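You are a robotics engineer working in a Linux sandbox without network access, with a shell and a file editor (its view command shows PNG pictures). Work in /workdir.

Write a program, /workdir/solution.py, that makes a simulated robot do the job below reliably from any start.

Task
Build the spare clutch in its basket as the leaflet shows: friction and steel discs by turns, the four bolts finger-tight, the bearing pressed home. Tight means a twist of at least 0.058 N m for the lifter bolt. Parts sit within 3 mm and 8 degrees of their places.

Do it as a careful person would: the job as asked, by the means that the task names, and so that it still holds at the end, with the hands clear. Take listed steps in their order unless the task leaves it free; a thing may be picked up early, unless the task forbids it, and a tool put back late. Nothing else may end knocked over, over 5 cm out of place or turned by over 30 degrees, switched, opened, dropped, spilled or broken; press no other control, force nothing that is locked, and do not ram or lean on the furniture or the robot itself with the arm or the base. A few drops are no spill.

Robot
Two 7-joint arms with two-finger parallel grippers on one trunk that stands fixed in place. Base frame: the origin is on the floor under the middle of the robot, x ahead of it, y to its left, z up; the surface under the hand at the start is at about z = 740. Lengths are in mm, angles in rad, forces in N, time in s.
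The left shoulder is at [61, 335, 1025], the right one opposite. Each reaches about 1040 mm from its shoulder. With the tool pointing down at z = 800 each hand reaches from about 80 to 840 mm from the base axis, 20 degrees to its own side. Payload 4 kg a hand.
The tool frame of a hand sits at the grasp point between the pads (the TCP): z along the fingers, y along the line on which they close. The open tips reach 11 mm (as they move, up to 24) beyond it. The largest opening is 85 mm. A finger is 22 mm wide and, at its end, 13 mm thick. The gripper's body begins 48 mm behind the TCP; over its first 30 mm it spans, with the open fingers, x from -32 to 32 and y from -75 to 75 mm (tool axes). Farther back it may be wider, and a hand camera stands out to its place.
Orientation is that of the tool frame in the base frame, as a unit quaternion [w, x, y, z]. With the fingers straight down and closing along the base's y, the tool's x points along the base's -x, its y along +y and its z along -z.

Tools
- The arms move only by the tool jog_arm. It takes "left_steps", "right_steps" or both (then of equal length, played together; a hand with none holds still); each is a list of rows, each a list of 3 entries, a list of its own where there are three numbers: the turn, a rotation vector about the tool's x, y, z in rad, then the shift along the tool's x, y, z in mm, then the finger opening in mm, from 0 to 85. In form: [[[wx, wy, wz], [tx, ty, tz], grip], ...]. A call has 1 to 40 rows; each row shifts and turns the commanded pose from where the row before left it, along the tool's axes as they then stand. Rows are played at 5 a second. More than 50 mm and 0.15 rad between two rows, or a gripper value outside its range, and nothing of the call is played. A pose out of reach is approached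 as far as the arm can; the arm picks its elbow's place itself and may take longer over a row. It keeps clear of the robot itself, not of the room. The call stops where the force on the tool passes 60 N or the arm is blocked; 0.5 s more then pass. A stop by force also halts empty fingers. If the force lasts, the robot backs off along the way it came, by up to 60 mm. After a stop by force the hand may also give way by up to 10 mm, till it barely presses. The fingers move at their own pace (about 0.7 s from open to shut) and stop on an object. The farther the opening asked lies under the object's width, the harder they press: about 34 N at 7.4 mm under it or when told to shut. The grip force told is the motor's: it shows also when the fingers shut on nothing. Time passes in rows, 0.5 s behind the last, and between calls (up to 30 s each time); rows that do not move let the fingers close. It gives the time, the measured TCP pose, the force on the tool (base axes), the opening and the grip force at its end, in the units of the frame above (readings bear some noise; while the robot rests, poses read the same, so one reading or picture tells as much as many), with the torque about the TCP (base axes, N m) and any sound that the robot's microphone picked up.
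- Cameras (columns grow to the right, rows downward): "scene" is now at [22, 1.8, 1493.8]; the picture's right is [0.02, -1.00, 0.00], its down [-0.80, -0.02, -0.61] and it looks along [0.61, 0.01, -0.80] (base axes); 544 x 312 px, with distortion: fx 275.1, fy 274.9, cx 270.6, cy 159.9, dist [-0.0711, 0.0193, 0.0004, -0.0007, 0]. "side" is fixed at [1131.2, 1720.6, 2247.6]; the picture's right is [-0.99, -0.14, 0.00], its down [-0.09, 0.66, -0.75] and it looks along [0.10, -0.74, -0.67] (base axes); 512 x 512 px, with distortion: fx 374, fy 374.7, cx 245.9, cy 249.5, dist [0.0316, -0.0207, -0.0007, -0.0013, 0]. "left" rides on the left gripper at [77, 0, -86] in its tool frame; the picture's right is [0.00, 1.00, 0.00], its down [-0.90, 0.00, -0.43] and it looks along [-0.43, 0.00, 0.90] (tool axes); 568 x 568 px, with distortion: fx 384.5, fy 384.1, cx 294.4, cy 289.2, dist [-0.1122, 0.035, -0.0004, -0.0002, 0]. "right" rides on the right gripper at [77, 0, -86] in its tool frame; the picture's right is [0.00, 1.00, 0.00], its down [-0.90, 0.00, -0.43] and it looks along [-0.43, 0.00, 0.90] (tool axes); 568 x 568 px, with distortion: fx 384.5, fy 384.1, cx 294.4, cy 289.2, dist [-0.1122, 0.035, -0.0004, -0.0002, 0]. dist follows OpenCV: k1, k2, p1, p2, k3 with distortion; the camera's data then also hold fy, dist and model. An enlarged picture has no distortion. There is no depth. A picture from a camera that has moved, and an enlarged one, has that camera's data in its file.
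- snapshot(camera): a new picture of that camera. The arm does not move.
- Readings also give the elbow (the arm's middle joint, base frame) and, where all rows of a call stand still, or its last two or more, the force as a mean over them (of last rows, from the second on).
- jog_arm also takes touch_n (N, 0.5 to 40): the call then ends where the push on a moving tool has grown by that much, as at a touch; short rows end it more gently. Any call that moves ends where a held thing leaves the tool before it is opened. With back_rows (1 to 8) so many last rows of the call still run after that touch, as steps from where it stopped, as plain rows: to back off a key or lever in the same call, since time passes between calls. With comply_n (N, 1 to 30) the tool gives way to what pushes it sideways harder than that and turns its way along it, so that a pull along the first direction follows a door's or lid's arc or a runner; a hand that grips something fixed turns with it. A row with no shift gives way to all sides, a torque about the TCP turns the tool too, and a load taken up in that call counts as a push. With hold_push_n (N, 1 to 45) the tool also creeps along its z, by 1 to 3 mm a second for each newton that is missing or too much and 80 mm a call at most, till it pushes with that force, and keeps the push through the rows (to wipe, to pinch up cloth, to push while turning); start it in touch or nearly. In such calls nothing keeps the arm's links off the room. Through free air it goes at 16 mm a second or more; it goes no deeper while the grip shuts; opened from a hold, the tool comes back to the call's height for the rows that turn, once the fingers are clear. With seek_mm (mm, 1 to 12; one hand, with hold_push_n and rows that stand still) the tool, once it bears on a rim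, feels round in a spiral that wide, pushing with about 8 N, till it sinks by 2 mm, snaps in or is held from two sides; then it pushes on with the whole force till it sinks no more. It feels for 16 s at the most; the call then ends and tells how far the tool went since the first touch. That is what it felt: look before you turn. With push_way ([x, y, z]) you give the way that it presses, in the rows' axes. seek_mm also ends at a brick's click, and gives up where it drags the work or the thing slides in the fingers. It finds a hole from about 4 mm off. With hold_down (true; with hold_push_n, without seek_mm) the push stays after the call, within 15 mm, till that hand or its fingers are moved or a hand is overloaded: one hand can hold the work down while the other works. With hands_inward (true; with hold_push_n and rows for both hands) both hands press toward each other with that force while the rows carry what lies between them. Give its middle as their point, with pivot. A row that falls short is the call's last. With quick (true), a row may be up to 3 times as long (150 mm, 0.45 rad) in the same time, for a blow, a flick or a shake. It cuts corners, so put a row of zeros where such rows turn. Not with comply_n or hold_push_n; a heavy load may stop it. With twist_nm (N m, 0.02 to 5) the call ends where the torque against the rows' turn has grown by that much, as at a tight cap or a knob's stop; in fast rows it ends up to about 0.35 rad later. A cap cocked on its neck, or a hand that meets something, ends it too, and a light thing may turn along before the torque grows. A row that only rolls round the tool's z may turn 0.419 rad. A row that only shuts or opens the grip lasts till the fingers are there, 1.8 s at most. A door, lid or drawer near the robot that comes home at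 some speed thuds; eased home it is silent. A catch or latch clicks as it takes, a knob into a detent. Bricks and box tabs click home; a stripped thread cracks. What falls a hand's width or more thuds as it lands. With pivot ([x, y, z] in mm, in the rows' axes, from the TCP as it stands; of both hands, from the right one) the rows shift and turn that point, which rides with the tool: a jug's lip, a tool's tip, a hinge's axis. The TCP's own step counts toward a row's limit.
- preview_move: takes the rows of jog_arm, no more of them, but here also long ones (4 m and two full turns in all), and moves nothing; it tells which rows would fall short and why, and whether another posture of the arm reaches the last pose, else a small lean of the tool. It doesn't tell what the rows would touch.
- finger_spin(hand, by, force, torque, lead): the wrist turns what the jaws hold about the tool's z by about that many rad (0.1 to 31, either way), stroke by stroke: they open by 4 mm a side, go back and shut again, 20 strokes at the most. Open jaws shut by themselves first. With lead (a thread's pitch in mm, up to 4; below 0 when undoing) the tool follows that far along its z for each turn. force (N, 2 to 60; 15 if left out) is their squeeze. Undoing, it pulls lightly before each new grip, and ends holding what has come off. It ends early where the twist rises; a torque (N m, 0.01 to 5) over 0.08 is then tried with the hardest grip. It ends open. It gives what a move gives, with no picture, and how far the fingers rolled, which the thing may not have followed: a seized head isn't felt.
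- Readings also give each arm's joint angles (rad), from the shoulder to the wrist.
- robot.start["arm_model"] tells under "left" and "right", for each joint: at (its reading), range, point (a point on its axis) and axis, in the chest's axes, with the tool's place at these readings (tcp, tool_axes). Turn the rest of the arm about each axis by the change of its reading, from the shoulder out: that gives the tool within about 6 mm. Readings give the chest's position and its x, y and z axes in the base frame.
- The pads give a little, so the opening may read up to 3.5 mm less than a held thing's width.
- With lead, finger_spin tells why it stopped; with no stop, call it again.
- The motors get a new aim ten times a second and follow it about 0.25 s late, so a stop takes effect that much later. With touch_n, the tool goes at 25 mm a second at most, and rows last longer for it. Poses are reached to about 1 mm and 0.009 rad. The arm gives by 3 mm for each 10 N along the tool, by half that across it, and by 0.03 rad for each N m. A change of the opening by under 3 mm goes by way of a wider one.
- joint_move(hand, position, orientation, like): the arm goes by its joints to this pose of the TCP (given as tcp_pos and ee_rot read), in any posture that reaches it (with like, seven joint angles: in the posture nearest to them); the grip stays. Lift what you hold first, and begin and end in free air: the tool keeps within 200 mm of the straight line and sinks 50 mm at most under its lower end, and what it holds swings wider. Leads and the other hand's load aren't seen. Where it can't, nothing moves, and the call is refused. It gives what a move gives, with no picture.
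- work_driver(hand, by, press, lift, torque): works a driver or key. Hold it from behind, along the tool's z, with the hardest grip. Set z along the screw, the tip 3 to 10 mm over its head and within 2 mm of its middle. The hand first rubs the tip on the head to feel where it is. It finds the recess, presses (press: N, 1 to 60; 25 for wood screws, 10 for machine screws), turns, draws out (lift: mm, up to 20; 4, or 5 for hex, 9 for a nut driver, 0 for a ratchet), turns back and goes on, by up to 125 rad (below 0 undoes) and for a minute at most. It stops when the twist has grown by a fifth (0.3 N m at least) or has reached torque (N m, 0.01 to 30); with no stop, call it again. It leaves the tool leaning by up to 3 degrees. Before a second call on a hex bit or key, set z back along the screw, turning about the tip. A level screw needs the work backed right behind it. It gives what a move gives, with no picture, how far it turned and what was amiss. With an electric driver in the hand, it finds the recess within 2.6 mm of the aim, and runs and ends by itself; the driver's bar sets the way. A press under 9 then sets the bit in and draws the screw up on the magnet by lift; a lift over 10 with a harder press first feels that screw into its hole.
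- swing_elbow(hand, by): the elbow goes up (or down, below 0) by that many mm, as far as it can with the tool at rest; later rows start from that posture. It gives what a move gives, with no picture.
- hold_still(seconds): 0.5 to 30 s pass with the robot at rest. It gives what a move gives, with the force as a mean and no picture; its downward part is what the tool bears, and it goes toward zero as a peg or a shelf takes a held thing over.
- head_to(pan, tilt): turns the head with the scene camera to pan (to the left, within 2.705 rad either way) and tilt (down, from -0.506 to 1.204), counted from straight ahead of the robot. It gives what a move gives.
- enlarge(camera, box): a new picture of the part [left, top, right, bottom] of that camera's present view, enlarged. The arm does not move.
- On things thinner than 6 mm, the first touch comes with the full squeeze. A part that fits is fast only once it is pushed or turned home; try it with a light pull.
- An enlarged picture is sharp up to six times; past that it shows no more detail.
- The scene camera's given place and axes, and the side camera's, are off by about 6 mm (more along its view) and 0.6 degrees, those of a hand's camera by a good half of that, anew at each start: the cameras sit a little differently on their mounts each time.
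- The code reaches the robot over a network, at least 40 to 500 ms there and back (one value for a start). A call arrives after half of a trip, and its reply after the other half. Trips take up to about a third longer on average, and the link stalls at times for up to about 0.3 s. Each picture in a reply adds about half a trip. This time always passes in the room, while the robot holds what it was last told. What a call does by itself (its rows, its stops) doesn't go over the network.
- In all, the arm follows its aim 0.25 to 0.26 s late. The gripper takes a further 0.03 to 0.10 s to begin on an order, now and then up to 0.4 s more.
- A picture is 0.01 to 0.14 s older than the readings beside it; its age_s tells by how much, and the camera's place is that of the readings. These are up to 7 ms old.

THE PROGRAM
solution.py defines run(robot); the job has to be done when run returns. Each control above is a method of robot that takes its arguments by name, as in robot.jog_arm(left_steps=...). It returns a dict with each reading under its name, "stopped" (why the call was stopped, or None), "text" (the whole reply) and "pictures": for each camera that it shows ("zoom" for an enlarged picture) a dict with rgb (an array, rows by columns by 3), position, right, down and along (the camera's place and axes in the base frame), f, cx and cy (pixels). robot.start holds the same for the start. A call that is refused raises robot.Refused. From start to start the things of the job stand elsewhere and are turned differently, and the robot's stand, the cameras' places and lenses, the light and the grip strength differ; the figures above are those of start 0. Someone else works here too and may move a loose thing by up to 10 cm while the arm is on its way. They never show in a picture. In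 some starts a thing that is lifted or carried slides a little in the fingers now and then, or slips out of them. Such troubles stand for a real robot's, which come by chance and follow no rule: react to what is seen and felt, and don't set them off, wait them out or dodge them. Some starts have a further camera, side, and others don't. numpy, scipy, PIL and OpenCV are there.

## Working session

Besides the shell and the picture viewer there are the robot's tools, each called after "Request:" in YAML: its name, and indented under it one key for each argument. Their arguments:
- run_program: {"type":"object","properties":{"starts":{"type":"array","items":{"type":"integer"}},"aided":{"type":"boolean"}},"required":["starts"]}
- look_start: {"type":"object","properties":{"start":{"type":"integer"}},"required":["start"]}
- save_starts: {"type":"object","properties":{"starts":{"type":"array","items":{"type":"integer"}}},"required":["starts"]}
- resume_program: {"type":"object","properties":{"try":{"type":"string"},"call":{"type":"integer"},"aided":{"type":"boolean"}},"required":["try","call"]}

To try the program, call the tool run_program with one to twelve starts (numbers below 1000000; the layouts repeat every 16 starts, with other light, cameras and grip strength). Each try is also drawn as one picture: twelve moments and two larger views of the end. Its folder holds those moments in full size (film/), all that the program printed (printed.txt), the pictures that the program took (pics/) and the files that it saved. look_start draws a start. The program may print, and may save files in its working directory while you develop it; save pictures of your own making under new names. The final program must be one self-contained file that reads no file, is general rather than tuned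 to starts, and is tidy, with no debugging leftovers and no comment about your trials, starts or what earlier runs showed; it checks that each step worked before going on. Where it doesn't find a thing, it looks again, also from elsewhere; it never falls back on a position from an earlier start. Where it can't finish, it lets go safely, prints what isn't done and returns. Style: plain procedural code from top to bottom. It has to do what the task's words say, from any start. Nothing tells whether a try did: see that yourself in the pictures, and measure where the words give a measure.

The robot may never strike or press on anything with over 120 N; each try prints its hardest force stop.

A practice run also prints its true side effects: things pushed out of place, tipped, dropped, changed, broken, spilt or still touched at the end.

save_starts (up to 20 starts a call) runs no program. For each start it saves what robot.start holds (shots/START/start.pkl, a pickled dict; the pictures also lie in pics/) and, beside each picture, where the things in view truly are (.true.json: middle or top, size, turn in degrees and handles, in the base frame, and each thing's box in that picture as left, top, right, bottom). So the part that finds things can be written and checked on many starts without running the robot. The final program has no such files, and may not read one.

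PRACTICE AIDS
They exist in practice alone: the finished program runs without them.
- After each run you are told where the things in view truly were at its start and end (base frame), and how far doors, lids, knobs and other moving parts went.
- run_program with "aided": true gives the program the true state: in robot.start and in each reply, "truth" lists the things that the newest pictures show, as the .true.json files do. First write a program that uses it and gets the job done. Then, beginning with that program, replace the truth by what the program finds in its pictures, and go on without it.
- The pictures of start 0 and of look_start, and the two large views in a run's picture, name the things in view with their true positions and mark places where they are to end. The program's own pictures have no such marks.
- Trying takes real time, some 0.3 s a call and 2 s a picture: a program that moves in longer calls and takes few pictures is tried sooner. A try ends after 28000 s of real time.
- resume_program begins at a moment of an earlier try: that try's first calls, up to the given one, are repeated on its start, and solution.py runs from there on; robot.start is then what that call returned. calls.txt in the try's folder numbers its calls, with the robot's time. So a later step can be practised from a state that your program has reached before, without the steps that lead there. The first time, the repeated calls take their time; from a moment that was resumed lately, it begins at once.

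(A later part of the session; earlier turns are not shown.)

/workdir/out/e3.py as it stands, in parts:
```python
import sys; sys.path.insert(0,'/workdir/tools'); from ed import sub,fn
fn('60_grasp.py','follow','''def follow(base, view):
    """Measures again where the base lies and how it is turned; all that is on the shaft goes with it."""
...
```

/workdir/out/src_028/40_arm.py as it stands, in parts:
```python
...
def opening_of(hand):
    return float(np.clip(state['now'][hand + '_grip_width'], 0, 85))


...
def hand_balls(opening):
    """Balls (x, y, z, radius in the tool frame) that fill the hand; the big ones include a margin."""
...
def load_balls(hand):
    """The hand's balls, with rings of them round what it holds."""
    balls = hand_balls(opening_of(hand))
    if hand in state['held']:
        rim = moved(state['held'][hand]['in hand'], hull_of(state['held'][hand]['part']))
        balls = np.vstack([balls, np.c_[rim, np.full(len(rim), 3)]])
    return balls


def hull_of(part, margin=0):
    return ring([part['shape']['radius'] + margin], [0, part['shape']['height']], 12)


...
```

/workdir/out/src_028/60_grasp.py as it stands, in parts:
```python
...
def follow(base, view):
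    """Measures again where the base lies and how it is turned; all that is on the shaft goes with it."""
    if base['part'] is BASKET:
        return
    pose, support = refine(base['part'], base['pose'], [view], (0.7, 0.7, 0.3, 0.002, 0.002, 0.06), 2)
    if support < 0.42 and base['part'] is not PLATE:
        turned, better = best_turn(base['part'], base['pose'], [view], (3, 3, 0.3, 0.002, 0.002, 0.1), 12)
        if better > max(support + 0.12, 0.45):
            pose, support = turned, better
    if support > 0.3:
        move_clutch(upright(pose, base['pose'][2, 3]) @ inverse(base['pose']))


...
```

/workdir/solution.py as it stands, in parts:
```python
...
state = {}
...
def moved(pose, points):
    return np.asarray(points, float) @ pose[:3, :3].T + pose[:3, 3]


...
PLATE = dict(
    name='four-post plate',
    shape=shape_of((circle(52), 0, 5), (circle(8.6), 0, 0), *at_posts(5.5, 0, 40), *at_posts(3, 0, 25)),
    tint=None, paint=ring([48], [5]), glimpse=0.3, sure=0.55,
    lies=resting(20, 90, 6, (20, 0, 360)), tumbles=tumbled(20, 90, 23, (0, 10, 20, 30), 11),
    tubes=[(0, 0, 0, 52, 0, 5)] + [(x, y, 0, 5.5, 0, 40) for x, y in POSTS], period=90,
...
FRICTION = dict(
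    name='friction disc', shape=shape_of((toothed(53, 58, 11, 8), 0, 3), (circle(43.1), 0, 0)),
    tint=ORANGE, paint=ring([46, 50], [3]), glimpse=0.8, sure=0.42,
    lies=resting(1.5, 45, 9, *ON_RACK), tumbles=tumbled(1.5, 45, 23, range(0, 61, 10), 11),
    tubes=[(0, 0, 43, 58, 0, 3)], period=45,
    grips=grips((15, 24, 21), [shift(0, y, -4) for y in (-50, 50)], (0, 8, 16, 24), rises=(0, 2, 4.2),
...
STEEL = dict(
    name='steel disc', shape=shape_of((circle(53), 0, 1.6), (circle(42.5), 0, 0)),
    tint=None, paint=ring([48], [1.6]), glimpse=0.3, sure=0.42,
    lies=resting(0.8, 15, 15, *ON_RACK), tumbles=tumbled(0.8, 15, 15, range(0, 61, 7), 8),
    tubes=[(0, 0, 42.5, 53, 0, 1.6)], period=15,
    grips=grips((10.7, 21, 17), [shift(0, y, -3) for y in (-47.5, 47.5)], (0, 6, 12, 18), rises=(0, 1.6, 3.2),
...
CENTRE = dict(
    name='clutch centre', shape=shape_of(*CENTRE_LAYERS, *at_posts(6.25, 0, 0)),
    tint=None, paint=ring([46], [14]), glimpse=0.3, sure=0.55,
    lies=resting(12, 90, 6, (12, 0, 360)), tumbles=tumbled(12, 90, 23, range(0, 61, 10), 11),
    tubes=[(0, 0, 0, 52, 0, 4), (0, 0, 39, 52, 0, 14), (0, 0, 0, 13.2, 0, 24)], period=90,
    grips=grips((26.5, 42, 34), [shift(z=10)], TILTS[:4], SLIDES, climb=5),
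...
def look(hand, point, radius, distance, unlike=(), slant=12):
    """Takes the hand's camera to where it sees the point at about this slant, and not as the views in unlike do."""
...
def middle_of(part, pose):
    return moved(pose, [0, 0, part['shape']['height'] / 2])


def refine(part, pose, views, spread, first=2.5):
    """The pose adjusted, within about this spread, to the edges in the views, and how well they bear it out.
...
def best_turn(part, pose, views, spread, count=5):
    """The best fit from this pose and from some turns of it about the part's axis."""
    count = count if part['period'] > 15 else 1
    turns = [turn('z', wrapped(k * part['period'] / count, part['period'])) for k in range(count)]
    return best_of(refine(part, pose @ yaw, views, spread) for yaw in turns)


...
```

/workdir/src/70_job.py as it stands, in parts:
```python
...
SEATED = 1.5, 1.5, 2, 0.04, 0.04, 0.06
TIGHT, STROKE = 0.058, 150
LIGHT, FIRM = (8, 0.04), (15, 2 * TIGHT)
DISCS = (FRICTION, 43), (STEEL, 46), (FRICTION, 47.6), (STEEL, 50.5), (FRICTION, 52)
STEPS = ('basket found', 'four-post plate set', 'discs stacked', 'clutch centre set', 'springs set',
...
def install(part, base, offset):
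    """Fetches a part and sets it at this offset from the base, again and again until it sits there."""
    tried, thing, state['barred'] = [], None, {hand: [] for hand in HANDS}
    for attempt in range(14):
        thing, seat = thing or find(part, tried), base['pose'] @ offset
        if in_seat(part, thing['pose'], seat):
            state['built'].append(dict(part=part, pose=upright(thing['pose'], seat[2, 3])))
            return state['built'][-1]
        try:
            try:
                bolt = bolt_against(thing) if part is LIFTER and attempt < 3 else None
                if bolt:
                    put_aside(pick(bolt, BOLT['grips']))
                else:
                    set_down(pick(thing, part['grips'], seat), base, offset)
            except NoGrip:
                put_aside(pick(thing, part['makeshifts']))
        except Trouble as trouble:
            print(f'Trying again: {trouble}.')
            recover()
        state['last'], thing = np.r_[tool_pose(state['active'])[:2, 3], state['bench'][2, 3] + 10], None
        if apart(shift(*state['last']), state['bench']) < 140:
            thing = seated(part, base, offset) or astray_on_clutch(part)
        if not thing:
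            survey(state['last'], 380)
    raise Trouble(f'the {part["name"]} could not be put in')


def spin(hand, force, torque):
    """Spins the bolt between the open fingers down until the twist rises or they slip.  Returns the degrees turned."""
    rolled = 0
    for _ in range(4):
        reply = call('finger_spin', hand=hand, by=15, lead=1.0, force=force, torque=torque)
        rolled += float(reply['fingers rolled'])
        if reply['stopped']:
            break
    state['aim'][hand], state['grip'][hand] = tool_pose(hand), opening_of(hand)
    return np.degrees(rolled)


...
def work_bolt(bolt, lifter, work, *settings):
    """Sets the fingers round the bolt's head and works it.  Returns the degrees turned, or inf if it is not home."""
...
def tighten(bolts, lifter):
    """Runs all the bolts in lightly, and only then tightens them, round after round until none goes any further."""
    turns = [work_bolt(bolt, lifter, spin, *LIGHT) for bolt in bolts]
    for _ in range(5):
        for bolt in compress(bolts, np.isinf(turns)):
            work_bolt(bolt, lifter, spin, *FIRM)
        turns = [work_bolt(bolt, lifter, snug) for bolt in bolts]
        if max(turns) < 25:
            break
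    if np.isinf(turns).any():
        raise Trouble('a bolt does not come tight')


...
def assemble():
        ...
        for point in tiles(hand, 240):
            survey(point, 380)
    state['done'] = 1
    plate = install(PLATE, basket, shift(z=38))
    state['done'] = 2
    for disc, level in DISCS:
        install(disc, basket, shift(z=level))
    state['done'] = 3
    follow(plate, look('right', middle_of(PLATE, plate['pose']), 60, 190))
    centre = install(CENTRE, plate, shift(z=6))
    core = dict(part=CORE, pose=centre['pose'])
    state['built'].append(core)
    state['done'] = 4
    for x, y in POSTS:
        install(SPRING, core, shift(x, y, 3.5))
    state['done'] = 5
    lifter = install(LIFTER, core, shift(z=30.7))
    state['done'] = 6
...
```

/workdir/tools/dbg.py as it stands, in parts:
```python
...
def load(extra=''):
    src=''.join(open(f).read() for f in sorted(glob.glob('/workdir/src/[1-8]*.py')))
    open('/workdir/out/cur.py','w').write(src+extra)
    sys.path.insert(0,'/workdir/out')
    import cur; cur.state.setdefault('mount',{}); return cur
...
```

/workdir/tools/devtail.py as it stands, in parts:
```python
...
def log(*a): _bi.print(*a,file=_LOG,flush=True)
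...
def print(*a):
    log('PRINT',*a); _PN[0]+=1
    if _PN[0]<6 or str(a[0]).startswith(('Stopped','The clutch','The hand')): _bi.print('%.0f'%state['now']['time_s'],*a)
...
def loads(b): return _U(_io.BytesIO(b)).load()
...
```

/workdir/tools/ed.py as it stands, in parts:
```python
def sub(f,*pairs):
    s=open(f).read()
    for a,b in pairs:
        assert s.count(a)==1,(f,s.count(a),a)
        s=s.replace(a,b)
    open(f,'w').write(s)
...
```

```bash
cd /workdir; for s in 142 114 140 116 144 119 118 141 150; do echo "--- $s"; awk '/resting_twist -> 1/{printf "%d ", $4*100+0.5} /resting_twist -> 4/{printf "(%d) ", $4*1000} /snug -> SNUG/{print " => "$4,$5,$6}' runs/029_start$s/log.txt | head -8; done; cat > out/zz.py <<'E'
import sys,glob; sys.path.insert(0,'/workdir/tools'); import dbg, numpy as np
m=dbg.load()
for run in sys.argv[1:]:
    L=open(run+'/log.txt').read().split('\n'); k=''; seq=[]
    for l in L:
        if l.startswith('== call'): k=l.split()[5]
        if k in('tighten','work_bolt') and ' pic v' in l: seq.append(l.split()[-1])
    print(run); last=None
    for v in seq:
        T=dbg.loads(m,run+'/'+v+'.pkl')['truth']
        g=lambda n:[t for t in T if n in t['name'] and t['centre'][2]>780]
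        row=' '.join('%s%s'%(n[:3],[(int(t['foot_top_z'][0]),int(t['foot_top_z'][1]),t['tilt']) for t in g(n)]) for n in('four-post','centre','lifter plate'))+' bolts %s'%[int(t['foot_top_z'][1]) for t in sorted(g('bolt'),key=lambda t:(t['centre'][0]//20,t['centre'][1]))]
        if row!=last: print('  ',v,row)
        last=row
E
OMP_NUM_THREADS=1 python out/zz.py runs/029_start{142,118,119} runs/028_start142
```

```text
--- 142
6 11 (75) 9 (48)  => 18 F25 w11.0
12 (95)  => 6 F25 w10.3
0 1 4 6 4 6 3 6  => 48 F25 w11.1
2 5 9 (37) 7 (60) 6 3  => 36 F24 w11.0
9 (83) 5  => 12 F24 w11.0
12 (87) 9 (85)  => 12 F25 w11.0
5 7 (73) 7 (62)  => 18 F25 w11.2
3 3 7 (68)  => 18 F25 w11.1
--- 114
8 (77) 9 (75) 8 (90) 13 (65)  => 24 F25 w11.3
9 (103)  => 6 F25 w10.4
1 5 3 2 5 2 4  => 42 F25 w11.3
4 3 8 (48) 3 7 (53) 7 (77)  => 36 F25 w11.2
4 7 (62) 8 (62)  => 18 F25 w10.9
9 (95) 10 (98)  => 12 F25 w10.7
8 (65) 6  => 12 F24 w10.9
7 (60) 4 4  => 18 F25 w11.2
--- 140
3 3 3 3 8 3 4 9 10 (53) 10 (90) 13 (92) 8 10 (88)  => 78 F42 w11.0
2 -1 0 3 2 5 1 5 5 5 8 11 (98) 9 11 (92) 12 (75) 8  => 96 F41 w11.4
11 (98) 12 (82)  => 12 F41 w11.2
0 3 4 2 0 1 -2 -1 0 0 2 0 0 0 4 3 2 9 5 13 (62) 11 (90) 7 10 (90) 8  => 144 F41 w11.4
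7 9 11 (98)  => 18 F41 w10.9
6 11 (95) 6 11 (107)  => 24 F40 w11.1
7 12 (92)  => 12 F40 w10.9
9 10 (93) 9 10 (105)  => 24 F41 w10.9
--- 116
8 (22) 7 (62) 5  => 18 F23 w11.3
0 1 6 (7) 2 2 4 5 6 (45)  => 48 F23 w10.9
11 (113)  => 6 F23 w10.3
1 -2 0 -1 4 3 6 (30) 1 5 5 7 (60) 8 (57) 7 (58)  => 78 F23 w11.2
5 5 5 7 (43)  => 24 F22 w11.0
3 3 7 (55) 5  => 24 F23 w10.9
10 (70) 11 (108)  => 12 F23 w10.8
5 6 (50) 5 3  => 24 F23 w11.1
--- 144
14 (110)  => 6 F22 w10.4
15 (120)  => 6 F22 w10.7
1 5 3 8 (65) 4  => 30 F22 w10.9
0 0 0 1 0 3 3 2 1 -1 4 0 6 (5) 0 3 0 -1 3 0 0 0 1 2 -1 1  => inf F22 w10.2
10 (113)  => 6 F22 w10.3
13 (95)  => 6 F22 w11.1
6 (55) 9 (62) 4  => 18 F21 w11.2
5 1 4  => 18 F21 w11.7
--- 119
0 -2 0 -3 -2 -3 0 -3 0 0 -3 1 2 1 -1 0 -1 1 4 1 4 3 4 0 2  => inf F22 w9.8
-1 2 0 -1 -2 0 0 0 1 -3 0 -3 0 2 1 2 6 (-22) 0 -2 -1 0 1 0 3 1  => inf F21 w9.9
0 -3 2 -2 0 3 0 1 2 0 2 -2 1 0 1 0 2 3 2 2 3 0 3 1 1  => inf F22 w9.9
0 0 0 -2 0 -1 1 1 0 0 0 -2 1 0 -1 2 0 0 0 2 -1 4 -2 2 2  => inf F21 w10.0
18 (120)  => 6 F22 w10.6
4 12 (87)  => 12 F22 w10.9
14 (115)  => 6 F22 w10.2
8 (53) 3 6 (72) 5  => 24 F22 w11.2
--- 118
0 0 -2 0 0 0 0 0 0 0 0 -4 0 1 3 2 0 3 2 0 4 2 0 2 8 (43)  => inf F21 w10.0
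2 0 0 -2 2 0 0 -2 3 2 4 1 0 -1 5 (25) 1 3 0 0 5 (28) 3 2 1 4 5 (35)  => inf F21 w10.2
0 1 2 0 0 1 -3 1 2 -1 2 0 3 0 -1 2 -1 0 -1 2 0 -1 0 0 0  => inf F21 w10.0
0 3 0 3 2 1 3 5 (15) 1 2 5 (25) 4 4 5 (28) 4 4 6 (43) 1 4 5 (30) 4 8 (43) 5 (50) 6 (40) 5 (37)  => inf F21 w10.4
10 (105)  => 6 F21 w10.4
2 15 (95)  => 12 F21 w10.5
5 (48) 2 5 (40) 9 (68) 4 8 (45) 3  => 42 F21 w10.9
3 -1 9 (95)  => 18 F21 w11.0
--- 141
0 3 2 4 -1 1 0 -1 1 0 -1 0 0 -2 3 4 2 8 (3) -1 3 4 4 0 2 7 (28)  => inf F24 w9.8
0 -3 1 0 1 0 2 0 3 3 2 0 5 1 1 1 3 1 6 2 5 3 6 7 (35) 3  => inf F24 w10.2
0 -1 -3 -2 0 1 0 0 0 1 -3 0 1 -1 2 0 2 1 0 2 1 0 3 4 2  => inf F24 w10.2
0 3 4 0 0 0 0 0 0 3 3 0 1 2 0 4 2 7 (18) 5 3 8 (35) 1 5 5 6  => inf F24 w10.2
14 (130)  => 6 F24 w10.3
13 (117)  => 6 F24 w10.4
7 (50) 5 7 (48) 7 (65) 8 (60)  => 30 F24 w11.0
7 (45) 3 5 6 (92)  => 24 F23 w10.3
--- 150
-1 -1 3 0 8 27 (198)  => 36 F38 w10.2
4 0 -2 3 4 2 -3 0 3 0 1 7 4 6 7 4 9 24 (178)  => 108 F39 w10.5
-2 0 5 8 1 3 6 9 6 7 10 (62) 7 8 6 10 (103) 12 (95) 9 6  => 108 F39 w11.1
0 3 4 5 5 5 6 4 13 (55) 11 (88) 10 (77) 10 (73) 15 (90) 11 (77) 9 13 (80)  => 96 F39 w11.1
25 (170)  => 6 F39 w10.5
29 (200)  => 6 F39 w10.8
14 (98) 12 (100) 9  => 18 F39 w11.0
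10 (105) 11 (85) 12 (60)  => 18 F38 w11.2
runs/029_start142
   v121 fou[(778, 818, 0)] cen[(784, 808, 0)] lif[(816, 824, 0)] bolts [839, 839, 838, 839]
   v122 fou[(778, 818, 0)] cen[(784, 809, 0)] lif[(816, 825, 0)] bolts [839, 839, 838, 834]
   v124 fou[(778, 818, 0)] cen[(784, 808, 0)] lif[(816, 824, 0)] bolts [834, 839, 838, 834]
   v126 fou[(778, 818, 0)] cen[(785, 809, 0)] lif[(816, 825, 0)] bolts [834, 834, 838, 834]
   v128 fou[(778, 818, 0)] cen[(785, 809, 0)] lif[(816, 825, 0)] bolts [834, 834, 834, 834]
runs/029_start118
   v106 fou[(778, 818, 0)] cen[(784, 808, 0)] lif[(816, 824, 0)] bolts [839, 838, 839, 839]
   v107 fou[(778, 818, 0)] cen[(784, 809, 0)] lif[(816, 825, 0)] bolts [839, 838, 839, 834]
   v109 fou[(778, 818, 0)] cen[(784, 808, 0)] lif[(816, 824, 0)] bolts [834, 838, 839, 834]
   v111 fou[(778, 818, 0)] cen[(784, 809, 0)] lif[(816, 824, 0)] bolts [834, 833, 839, 834]
   v113 fou[(778, 818, 0)] cen[(784, 808, 0)] lif[(816, 824, 0)] bolts [834, 833, 833, 834]
   v115 fou[(778, 818, 0)] cen[(784, 808, 0)] lif[(815, 824, 0)] bolts [834, 833, 833, 833]
   v117 fou[(778, 818, 0)] cen[(784, 808, 0)] lif[(815, 824, 0)] bolts [833, 833, 833, 833]
runs/029_start119
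   v125 fou[(778, 818, 0)] cen[(784, 808, 0)] lif[(816, 824, 0)] bolts [838, 839, 839, 839]
   v126 fou[(778, 818, 0)] cen[(784, 809, 0)] lif[(816, 825, 0)] bolts [838, 839, 839, 834]
   v128 fou[(778, 818, 0)] cen[(784, 809, 0)] lif[(816, 824, 0)] bolts [834, 839, 839, 834]
   v130 fou[(778, 818, 0)] cen[(784, 809, 0)] lif[(816, 825, 0)] bolts [834, 834, 839, 834]
   v132 fou[(778, 818, 0)] cen[(784, 808, 0)] lif[(816, 824, 0)] bolts [834, 834, 834, 834]
   v134 fou[(778, 818, 0)] cen[(784, 808, 0)] lif[(815, 824, 0)] bolts [834, 834, 834, 833]
   v136 fou[(778, 818, 0)] cen[(784, 808, 0)] lif[(815, 824, 0)] bolts [833, 834, 834, 833]
   v138 fou[(778, 818, 0)] cen[(784, 808, 0)] lif[(815, 824, 0)] bolts [833, 833, 834, 833]
   v140 fou[(778, 818, 0)] cen[(784, 808, 0)] lif[(815, 824, 0)] bolts [833, 833, 833, 833]
runs/028_start142
   v102 fou[(778, 818, 0)] cen[(784, 808, 0)] lif[(816, 824, 0)] bolts [839, 839, 838, 839]
   v103 fou[(778, 818, 0)] cen[(784, 808, 0)] lif[(815, 824, 0)] bolts [839, 839, 838, 833]
   v105 fou[(778, 818, 0)] cen[(784, 808, 0)] lif[(815, 824, 0)] bolts [833, 839, 838, 833]
   v107 fou[(778, 818, 0)] cen[(784, 808, 0)] lif[(815, 824, 0)] bolts [833, 833, 838, 833]
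   v109 fou[(778, 818, 0)] cen[(784, 808, 0)] lif[(815, 824, 0)] bolts [833, 833, 833, 833]
```

```bash
cd /workdir && python - <<'E'
import sys; sys.path.insert(0,'tools'); import os; os.chdir('src')
from ed import sub
sub('70_job.py',
 ("TIGHT, STROKE = 0.058, 150\nLIGHT, FIRM = (8, 0.04), (15, 2 * TIGHT)\n","LIGHT, TIGHT, STROKE = 0.03, 0.058, 150\n"),
 ("def spin(hand, force, torque):","def spin(hand, torque):"),
 ("by=15, lead=1.0, force=force, torque=torque)","by=15, lead=1.0, force=15, torque=torque)"),
 ("work_bolt(bolt, lifter, spin, *LIGHT)","work_bolt(bolt, lifter, spin, LIGHT)"),
 ("work_bolt(bolt, lifter, spin, *FIRM)","work_bolt(bolt, lifter, spin, 2 * TIGHT)"),
 ("if max(turns) < 25:","if max(turns) <= 18:"),
 ("    follow(plate, look('right', middle_of(PLATE, plate['pose']), 60, 190))\n",""),
 ("""        try:
            try:
                bolt = bolt_against""","""        try:
            if part is CENTRE:
                follow(base, look('right', middle_of(PLATE, base['pose']), 60, 190))
            try:
                bolt = bolt_against"""))
sub('60_grasp.py',
 ("""    pose, support = refine(base['part'], base['pose'], [view], (0.7, 0.7, 0.3, 0.002, 0.002, 0.06), 2)
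    if support < 0.42 and base['part'] is not PLATE:
        turned, better = best_turn(base['part'], base['pose'], [view], (3, 3, 0.3, 0.002, 0.002, 0.1), 12)
        if better > max(support + 0.12, 0.45):
            pose, support = turned, better
    if support > 0.3:
""","""    in_view = 0.6 if base['part'] is PLATE else 1
    pose, support = refine(base['part'], base['pose'], [view], (0.7, 0.7, 0.3, 0.002, 0.002, 0.06), 2)
    if support < 0.42 * in_view:
        turned, better = best_turn(base['part'], base['pose'], [view], (3, 3, 0.3, 0.002, 0.002, 0.1), 12)
        if better > max(support + 0.12, 0.45 * in_view):
            pose, support = turned, better
    if support > max(0.3 * in_view, 0.25):
"""),
 ('''"""Measures again where the base lies and how it is turned; all that is on the shaft goes with it."""''',
  '''"""Measures again where the base lies and how it is turned; all that is on the shaft goes with it.

    Less is asked of the four-post plate, whose rim lies hidden under the discs.
    """'''))
sub('40_arm.py',
 ('''    """The hand's balls, with rings of them round what it holds."""
    balls = hand_balls(opening_of(hand))
    if hand in state['held']:
        rim = moved(state['held'][hand]['in hand'], hull_of(state['held'][hand]['part']))
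        balls = np.vstack([balls, np.c_[rim, np.full(len(rim), 3)]])
''','''    """The hand's balls, with rings of them round what it holds; wide ones for a disc, which may sag from its edge."""
    balls = hand_balls(opening_of(hand))
    if hand in state['held']:
        part = state['held'][hand]['part']
        rim = moved(state['held'][hand]['in hand'], hull_of(part))
        balls = np.vstack([balls, np.c_[rim, np.full(len(rim), 18 if part is FRICTION or part is STEEL else 3)]])
'''))
E
tools/build.sh; awk 'length>120' solution.py; grep -n "load_balls" src/*.py; (OMP_NUM_THREADS=1 timeout 250 python tools/fake.py 10 6 > out/f1.txt 2>&1 &) ; sleep 4; (OMP_NUM_THREADS=1 timeout 250 python tools/fake.py 8 1 > out/f2.txt 2>&1 &); for s in 116 123 140 141 142 150; do echo "--- $s"; awk '/install BOLT/{b=1} /work_bolt/{b=0} b&&/DROP|TROUBLE|PRINT/{print substr($0,1,110)} b&&/choose_grip/{g=$0} b&&/ jog /{j=$0} b&&/pick ->/{split(g,a," "); if(a[5]!="c0.0"){n=match(j,/w[0-9.]+\/[0-9]+/); print "   PICK",a[4],a[5],a[10],substr(j,n,RLENGTH)}}' runs/029_start$s/log.txt; done
```

```text
src/40_arm.py:236:def load_balls(hand):
src/40_arm.py:295:    balls = load_balls(hand)
src/40_arm.py:329:    travel_to_best(hand, spots, efforts(hand, spots, load_balls(hand), airspace(hand)))
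--- 116
DROP (554.6 -207.7 780.4 h150 l34.8)
PRINT Trying again: dropped by the harness.
DROP (609.8 -164.9 780.3 h75 l35.0)
PRINT Trying again: dropped by the harness.
   PICK w13 c-12.5 l4.0) w12.4/21
   PICK w13 c-12.5 l8.3) w12.8/22
--- 123
DROP (481.6 -155.7 779.3 h135 l34.9)
PRINT Trying again: dropped by the harness.
   PICK w10 c23.0 l10.0) w10.4/21
DROP (581.5 -115.5 779.5 h-105 l35.1)
PRINT Trying again: dropped by the harness.
   PICK w13 c-12.5 l2.7) w12.3/24
   PICK w10 c3.0 l12.0) w9.9/25
  TROUBLE in travel the right arm was stopped on its way (stopped (right hand): the held thing left the tool; 
PRINT Trying again: the right arm was stopped on its way (stopped (right hand): the held thing left the tool; 
   PICK w13 c-12.5 l9.4) w12.6/24
--- 140
DROP (614.9 -238.1 780.7 h-150 l35.0)
PRINT Trying again: dropped by the harness.
   PICK w13 c-12.5 l3.7) w12.4/40
DROP (592.5 -261.5 780.7 h60 l35.0)
PRINT Trying again: dropped by the harness.
   PICK w13 c-12.5 l5.0) w12.4/40
--- 141
DROP (575.1 -178.5 779.3 h-30 l35.0)
PRINT Trying again: dropped by the harness.
   PICK w13 c-12.5 l8.7) w12.1/22
DROP (634.9 -177.7 778.9 h-90 l35.1)
PRINT Trying again: dropped by the harness.
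   PICK w13 c-12.5 l2.4) w12.4/22
--- 142
   PICK w10 c10.1 l0.0) w11.3/23
DROP (509.1 -204.3 776.7 h-45 l34.9)
PRINT Trying again: dropped by the harness.
  TROUBLE in choose_grip no hand can get at the bolt
   PICK w10 c33.0 l57.4) w12.1/15
   PICK w13 c-12.5 l10.5) w12.8/23
DROP (514.0 -228.3 779.3 h-30 l35.0)
PRINT Trying again: dropped by the harness.
   PICK w13 c-12.5 l4.3) w12.5/24
--- 150
DROP (643.9 -201.9 778.9 h150 l35.1)
PRINT Trying again: dropped by the harness.
   PICK w10 c23.0 l9.7) w10.5/38
  TROUBLE in set_down the bolt has slipped
PRINT Trying again: the bolt has slipped.
DROP (564.7 -298.5 779.7 h90 l35.0)
PRINT Trying again: dropped by the harness.
   PICK w13 c-12.5 l7.7) w12.5/38Traceback (most recent call last):
  File "<stdin>", line 2, in <module>
ModuleNotFoundError: No module named 'ed'
```

```bash
cd /workdir && pkill -f tools/fake.py; python - <<'E'
import sys; sys.path.insert(0,'/workdir/tools'); import os; os.chdir('/workdir/src')
from ed import sub
sub('70_job.py',
 ("TIGHT, STROKE = 0.058, 150\nLIGHT, FIRM = (8, 0.04), (15, 2 * TIGHT)\n","LIGHT, TIGHT, STROKE = 0.03, 0.058, 150\n"),
 ("def spin(hand, force, torque):","def spin(hand, torque):"),
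 ("by=15, lead=1.0, force=force, torque=torque)","by=15, lead=1.0, force=15, torque=torque)"),
 ("work_bolt(bolt, lifter, spin, *LIGHT)","work_bolt(bolt, lifter, spin, LIGHT)"),
 ("work_bolt(bolt, lifter, spin, *FIRM)","work_bolt(bolt, lifter, spin, 2 * TIGHT)"),
 ("if max(turns) < 25:","if max(turns) <= 18:"),
 ("    follow(plate, look('right', middle_of(PLATE, plate['pose']), 60, 190))\n",""),
 ("""        try:
            try:
                bolt = bolt_against""","""        try:
            if part is CENTRE:
                follow(base, look('right', middle_of(PLATE, base['pose']), 60, 190))
            try:
                bolt = bolt_against"""))
sub('60_grasp.py',
 ("""    pose, support = refine(base['part'], base['pose'], [view], (0.7, 0.7, 0.3, 0.002, 0.002, 0.06), 2)
    if support < 0.42 and base['part'] is not PLATE:
        turned, better = best_turn(base['part'], base['pose'], [view], (3, 3, 0.3, 0.002, 0.002, 0.1), 12)
        if better > max(support + 0.12, 0.45):
            pose, support = turned, better
    if support > 0.3:
""","""    in_view = 0.6 if base['part'] is PLATE else 1
    pose, support = refine(base['part'], base['pose'], [view], (0.7, 0.7, 0.3, 0.002, 0.002, 0.06), 2)
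    if support < 0.42 * in_view:
        turned, better = best_turn(base['part'], base['pose'], [view], (3, 3, 0.3, 0.002, 0.002, 0.1), 12)
        if better > max(support + 0.12, 0.45 * in_view):
            pose, support = turned, better
    if support > max(0.3 * in_view, 0.25):
"""),
 ('''"""Measures again where the base lies and how it is turned; all that is on the shaft goes with it."""''',
  '''"""Measures again where the base lies and how it is turned; all that is on the shaft goes with it.

    Less is asked of the four-post plate, whose rim lies hidden under the discs.
    """'''))
sub('40_arm.py',
 ('''    """The hand's balls, with rings of them round what it holds."""
    balls = hand_balls(opening_of(hand))
    if hand in state['held']:
        rim = moved(state['held'][hand]['in hand'], hull_of(state['held'][hand]['part']))
        balls = np.vstack([balls, np.c_[rim, np.full(len(rim), 3)]])
''','''    """The hand's balls, with rings of them round what it holds; wide ones for a disc, which may sag from its edge."""
    balls = hand_balls(opening_of(hand))
    if hand in state['held']:
        part = state['held'][hand]['part']
        rim = moved(state['held'][hand]['in hand'], hull_of(part))
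        balls = np.vstack([balls, np.c_[rim, np.full(len(rim), 18 if part is FRICTION or part is STEEL else 3)]])
'''))
E
tools/build.sh; awk 'length>120' solution.py; grep -n "LIGHT\|in_view" solution.py; (OMP_NUM_THREADS=1 timeout 200 python tools/fake.py 10 6 > out/f1.txt 2>&1 &) ; sleep 4; (OMP_NUM_THREADS=1 timeout 200 python tools/fake.py 8 1 > out/f2.txt 2>&1 &); cat src/10_head.py; sed -n 1,200p src/50_look.py; grep -h "line_up -> " runs/029_start1{14,18}/log.txt | head -3; sed -n 95,131p runs/029_start122/log.txt | cut -c1-170 | grep -A12 "pick ->"
```

```text
1461:    in_view = 0.6 if base['part'] is PLATE else 1
1463:    if support < 0.42 * in_view:
1465:        if better > max(support + 0.12, 0.45 * in_view):
1467:    if support > max(0.3 * in_view, 0.25):
1552:LIGHT, TIGHT, STROKE = 0.03, 0.058, 150
1683:    turns = [work_bolt(bolt, lifter, spin, LIGHT) for bolt in bolts]
"""Builds the spare clutch in its basket, in the order that the leaflet shows.

Lengths are in mm and poses are 4 x 4 matrices.  A part's own frame has its
origin in the middle of its underside and z along its axis; the bench frame is
the basket's, with its origin on the table top.
"""
from itertools import compress, islice

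import cv2
import numpy as np
from scipy import fft
from scipy.optimize import least_squares
from scipy.spatial.transform import Rotation

HANDS = ('left', 'right')
state = {}


class Trouble(Exception):
    """A step did not work out."""


class NoWay(Trouble):
    """The arm cannot be brought to a pose."""


class NoGrip(Trouble):
    """No grip suits a part as it lies."""


# ---------------------------------------------------------------- poses

def shift(x=0.0, y=0.0, z=0.0):
    pose = np.eye(4)
    pose[:3, 3] = x, y, z
    return pose


def screw(move):
    """The pose for a shift followed by a rotation vector, six numbers in all."""
    pose = shift(*move[:3])
    pose[:3, :3] = cv2.Rodrigues(np.array(move[3:6], float))[0]
    return pose


def turn(axis, degrees):
    return screw(np.radians(degrees) * np.eye(6)[3 + 'xyz'.index(axis)])


def inverse(pose):
    return np.linalg.inv(pose)


def moved(pose, points):
    return np.asarray(points, float) @ pose[:3, :3].T + pose[:3, 3]


def placed(pose, position):
    """The pose with its origin put at the position."""
    return shift(*(position - pose[:3, 3])) @ pose


def about(pose, move):
    """The pose shifted and turned along the base axes, about its own origin."""
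    return placed(screw(move) @ pose, pose[:3, 3] + move[:3])


def rotation_vector(pose):
    return Rotation.from_matrix(pose[..., :3, :3]).as_rotvec()


def lean(pose):
    """Degrees between the pose's z and the vertical."""
    return np.degrees(np.arccos(np.clip(pose[2, 2], -1, 1)))


def heading(pose):
    return np.degrees(np.arctan2(pose[1, 0] - pose[0, 1], pose[0, 0] + pose[1, 1]))


def wrapped(degrees, period):
    return (degrees + period / 2) % period - period / 2


def apart(a, b):
    """Level distance between the origins of two poses."""
    return np.hypot(*(a[:2, 3] - b[:2, 3]))


DOWN = turn('y', 180)


# ---------------------------------------------------------------- looking

TABLE = 740
EYE = shift(77, 0, -86) @ turn('y', -25.46) @ turn('z', 90)
ROUND_TOUR = (260, 12), (260, 35), (340, 12), (260, 35), (240, 25), (195, 25), (300, 25), (280, 35), (210, 15)


def picture_of(hand, point, radius):
    """An enlarged view of a ball from the hand's camera, with the fingers masked out."""
    tool, whole = tool_pose(hand), state['whole'][hand]
    x, y, depth = moved(inverse(tool @ EYE @ state['mount'].get(hand, np.eye(4))), point)
    squeeze = 1 + whole['dist'][0] * min((x * x + y * y) / depth ** 2, 1)
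    size = np.array(whole['rgb'].shape[1::-1])
    half = np.clip(radius * whole['f'] / depth, size[0] / 12, size.min() / 2)
    middle = np.clip(np.array([x, y]) / depth * squeeze * whole['f'] + [whole['cx'], whole['cy']], half, size - half)
    reply = call('enlarge', camera=hand, box=[int(edge) for edge in (*(middle - half), *(middle + half))])
    view = view_of(reply['pictures']['zoom'], hand)
    view.update(told=shift(*state['bias'][hand]) @ view['told'], tool=tool_pose(hand), opening=opening_of(hand))
    mask_fingers(view)
    return view


def box(pose, xs, ys, zs):
    return moved(pose, [(x, y, z) for x in xs for y in ys for z in zs])


def hide(view, corners):
    """Masks the solid with these corners out of the view."""
    corners = moved(inverse(camera_of(view)), corners)
    points = np.linspace(corners[:, None], corners[None], 12).reshape(-1, 3)
    spots = np.rint(pixels(view, points[points[:, 2] > 20])).astype(np.int32)
    if len(spots):
        cv2.fillConvexPoly(view['clear'], cv2.convexHull(spots), 0)


def mask_fingers(view):
    half, tip, grow = view['opening'] / 2, tip_reach(view['opening']), 0.8 if view['hand'] in state['mount'] else 8
    for side in (-1, 1):
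        for wide, inner, outer, low, high in ((11, 0, 7.5, 0, -38), (11, 5, 13.5, -6, -38), (20, -2, 45, -38, -80)):
            across = side * (half + inner - grow), side * (half + outer + grow)
            hide(view, box(view['tool'], (-wide - grow, wide + grow), across, (tip + low + grow, tip + high)))


def viewpoint(point, distance, yaw, tilt):
    """The tool pose that has the point at this distance in the part of its picture that the fingers leave free."""
    tool = turn('z', yaw) @ DOWN @ turn('y', tilt)
    return placed(tool, point - moved(tool @ EYE @ turn('x', 13), [0, 0, distance]))


def look(hand, point, radius, distance, unlike=(), slant=12):
    """Takes the hand's camera to where it sees the point at about this slant, and not as the views in unlike do."""
    poses = [viewpoint(point, distance, yaw, tilt) for yaw in range(0, 360, 15) for tilt in range(-40, 51, 10)]
    sights = np.array([(pose @ EYE)[:3, 3] - point for pose in poses]) / distance
    cost = efforts(hand, poses, hand_balls(opening_of(hand)) + [0, 0, 0, 12], airspace(hand))
    cost += 0.4 * np.abs(np.degrees(np.arccos(sights[:, 2])) - slant) + [0.1 * (180 - lean(pose)) for pose in poses]
    for view in unlike:
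        sight = camera_of(view)[:3, 3] - point
        cost += 30 * np.exp(-((sights - sight / np.linalg.norm(sight)) ** 2).sum(1) / 0.3 ** 2)
        cost += [6 * pose[:3, 0] @ view['tool'][:3, 0] for pose in poses]
    travel_to_best(hand, poses, cost)
    return picture_of(hand, point, radius)


def locate_basket():
    """Finds the basket roughly in the first pictures or, failing that, in more from the head."""
    pictures, matches = state['whole'], []
    places = [[shift(x, y, TABLE) @ turn('z', yaw) for yaw in (-12, 0, 12)]
              for x in range(300, 800, 140) for y in range(-280, 281, 140)]
    for pan, tilt in ((0, 0.75), (0.4, 0.95), (-0.4, 0.95), (0, 1.15), (0, 0.92)):
        for view in map(view_of, pictures.values()):
            matches += [best_matches(BASKET, [view], poses, 75, 3)[0] for poses in places]
        score, pose = max(matches, key=lambda match: match[0])
        if score > 1:
            break
        call('head_to', pan=pan, tilt=tilt)
        pictures = call('snapshot', camera='scene')['pictures']
    if score < 0.75:
        raise Trouble('the basket is not to be seen')
    state.update(bench=pose, built=[dict(part=BASKET, pose=pose)], last=pose[:3, 3])
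    return state['built'][0]


def solve_mount(hand, views):
    """Finds how the hand's camera sits on its mount, and where the basket is, from views of it from all sides."""
    guess, spread = state['bench'], np.array([5, 5, 7, 0.01, 0.01, 0.01, 20, 20, 10, 0.1])
    starts = [guess @ shift(z=z) @ turn('z', yaw) for z in (-12, -6, 0, 6, 12) for yaw in range(-8, 9, 4)]
    seen = [inverse(view['told']) @ best_matches(BASKET, [view], starts, 35, 1.5)[0][1] for view in views]
    marks = ring([90], [6], 4)

    def bench_at(unknowns):
        return guess @ screw([*unknowns[6:9], 0, 0, unknowns[9]])

    def in_camera(unknowns, view):
        return inverse(view['told'] @ screw(unknowns)) @ bench_at(unknowns)

    def misses(unknowns):
        return np.r_[unknowns, np.ravel([pixels(view, moved(in_camera(unknowns * spread, view), marks))
                                         - pixels(view, moved(pose, marks)) for view, pose in zip(views, seen)]) / 4]

    rough = spread * least_squares(misses, np.zeros(10), loss='soft_l1').x
    unknowns, support = fit_edges(BASKET['shape'], views, in_camera, spread, (4, 4, 3, 2, 1.5, 1, 0.7, 0.5, 0.5), rough)
    return screw(unknowns), bench_at(unknowns), np.sort(support)[1]


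def calibrate(hand):
    """Looks at the basket from several sides to learn how the hand's camera sits.

    The first hand to do so fixes the bench frame; the other one's readings are brought into line with it.
    """
    views = []
    for distance, slant in ROUND_TOUR:
        views.append(look(hand, moved(state['bench'], [0, 0, 15]), 115, distance, views, slant))
        if len(views) >= 6:
            mount, bench, support = solve_mount(hand, views[-6:])
            if support > 0.42:
                break
    else:
        raise Trouble(f'the {hand} camera does not make out the basket')
    if state['mount']:
        state['bias'][hand] = state['bench'][:3, 3] - bench[:3, 3]
        state['aim'][hand] = shift(*state['bias'][hand]) @ state['aim'][hand]
        bench = state['bench'] @ turn('z', heading(inverse(state['bench']) @ bench) / 2)
    state['bench'] = state['built'][0]['pose'] = bench
    state['mount'][hand] = mount
  line_up -> (434.6 69.9 818.1 h135 l0.3)
  line_up -> (431.6 119.8 802.4 h-179 l7.9)
  line_up -> (434.5 117.0 807.5 h-180 l0.1)
  pick -> right
    75 184 jog r (492.7 150.7 819.6 h173 l0.7) w15.7/39 F[ 0  0 -2]   
    76 186 jm r (491.4 150.1 845.2 h173 l0.6) w15.7/40 F[0 0 0] e[0.3 0.2 0.2]   
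    77 188 jm r (331.1 121.1 855.0 h-176 l0.3) w15.7/40 F[ 0  1 -1] e[-0.4  0.2  0.2]   
    78 pic v029
  check_hold (334.3 71.3 835.3 h179.9 l0.3)
  check_hold -> (335.2 71.1 835.4 h-179.1 l0.5) [ 0.1  0.2  0.3 -0.5  0.3 -1. ]0.79 T[[0.2 0.2] z[835.0, 839.0] y-44.0 t1]
  line_up -> (331.5 121.0 803.2 h-177 l0.6)
    79 189 jm r (331.8 121.1 825.6 h-177 l0.7) w15.7/39 F[0 1 0] e[0.3 0.1 0.5]   
    80 191 jog r (331.2 121.3 815.5 h-177 l0.7) w15.7/39 F[0 0 3]   
    81 192 jog r (331.5 121.4 814.5 h-177 l0.7) w21.0/0 F[0 0 1]   
    82 194 jog r (332.2 120.3 854.9 h-177 l0.8) w21.0/0 F[ 0  0 -1]   
    83 195 jm r (322.6 74.3 901.7 h165 l10.1) w21.0/0 F[ 0  0 -1] e[ 0.2 -0.1 -0.3]   
```

```bash
cd /workdir && sleep 75; cat out/f1.txt out/f2.txt
```

```text
(no output)
```

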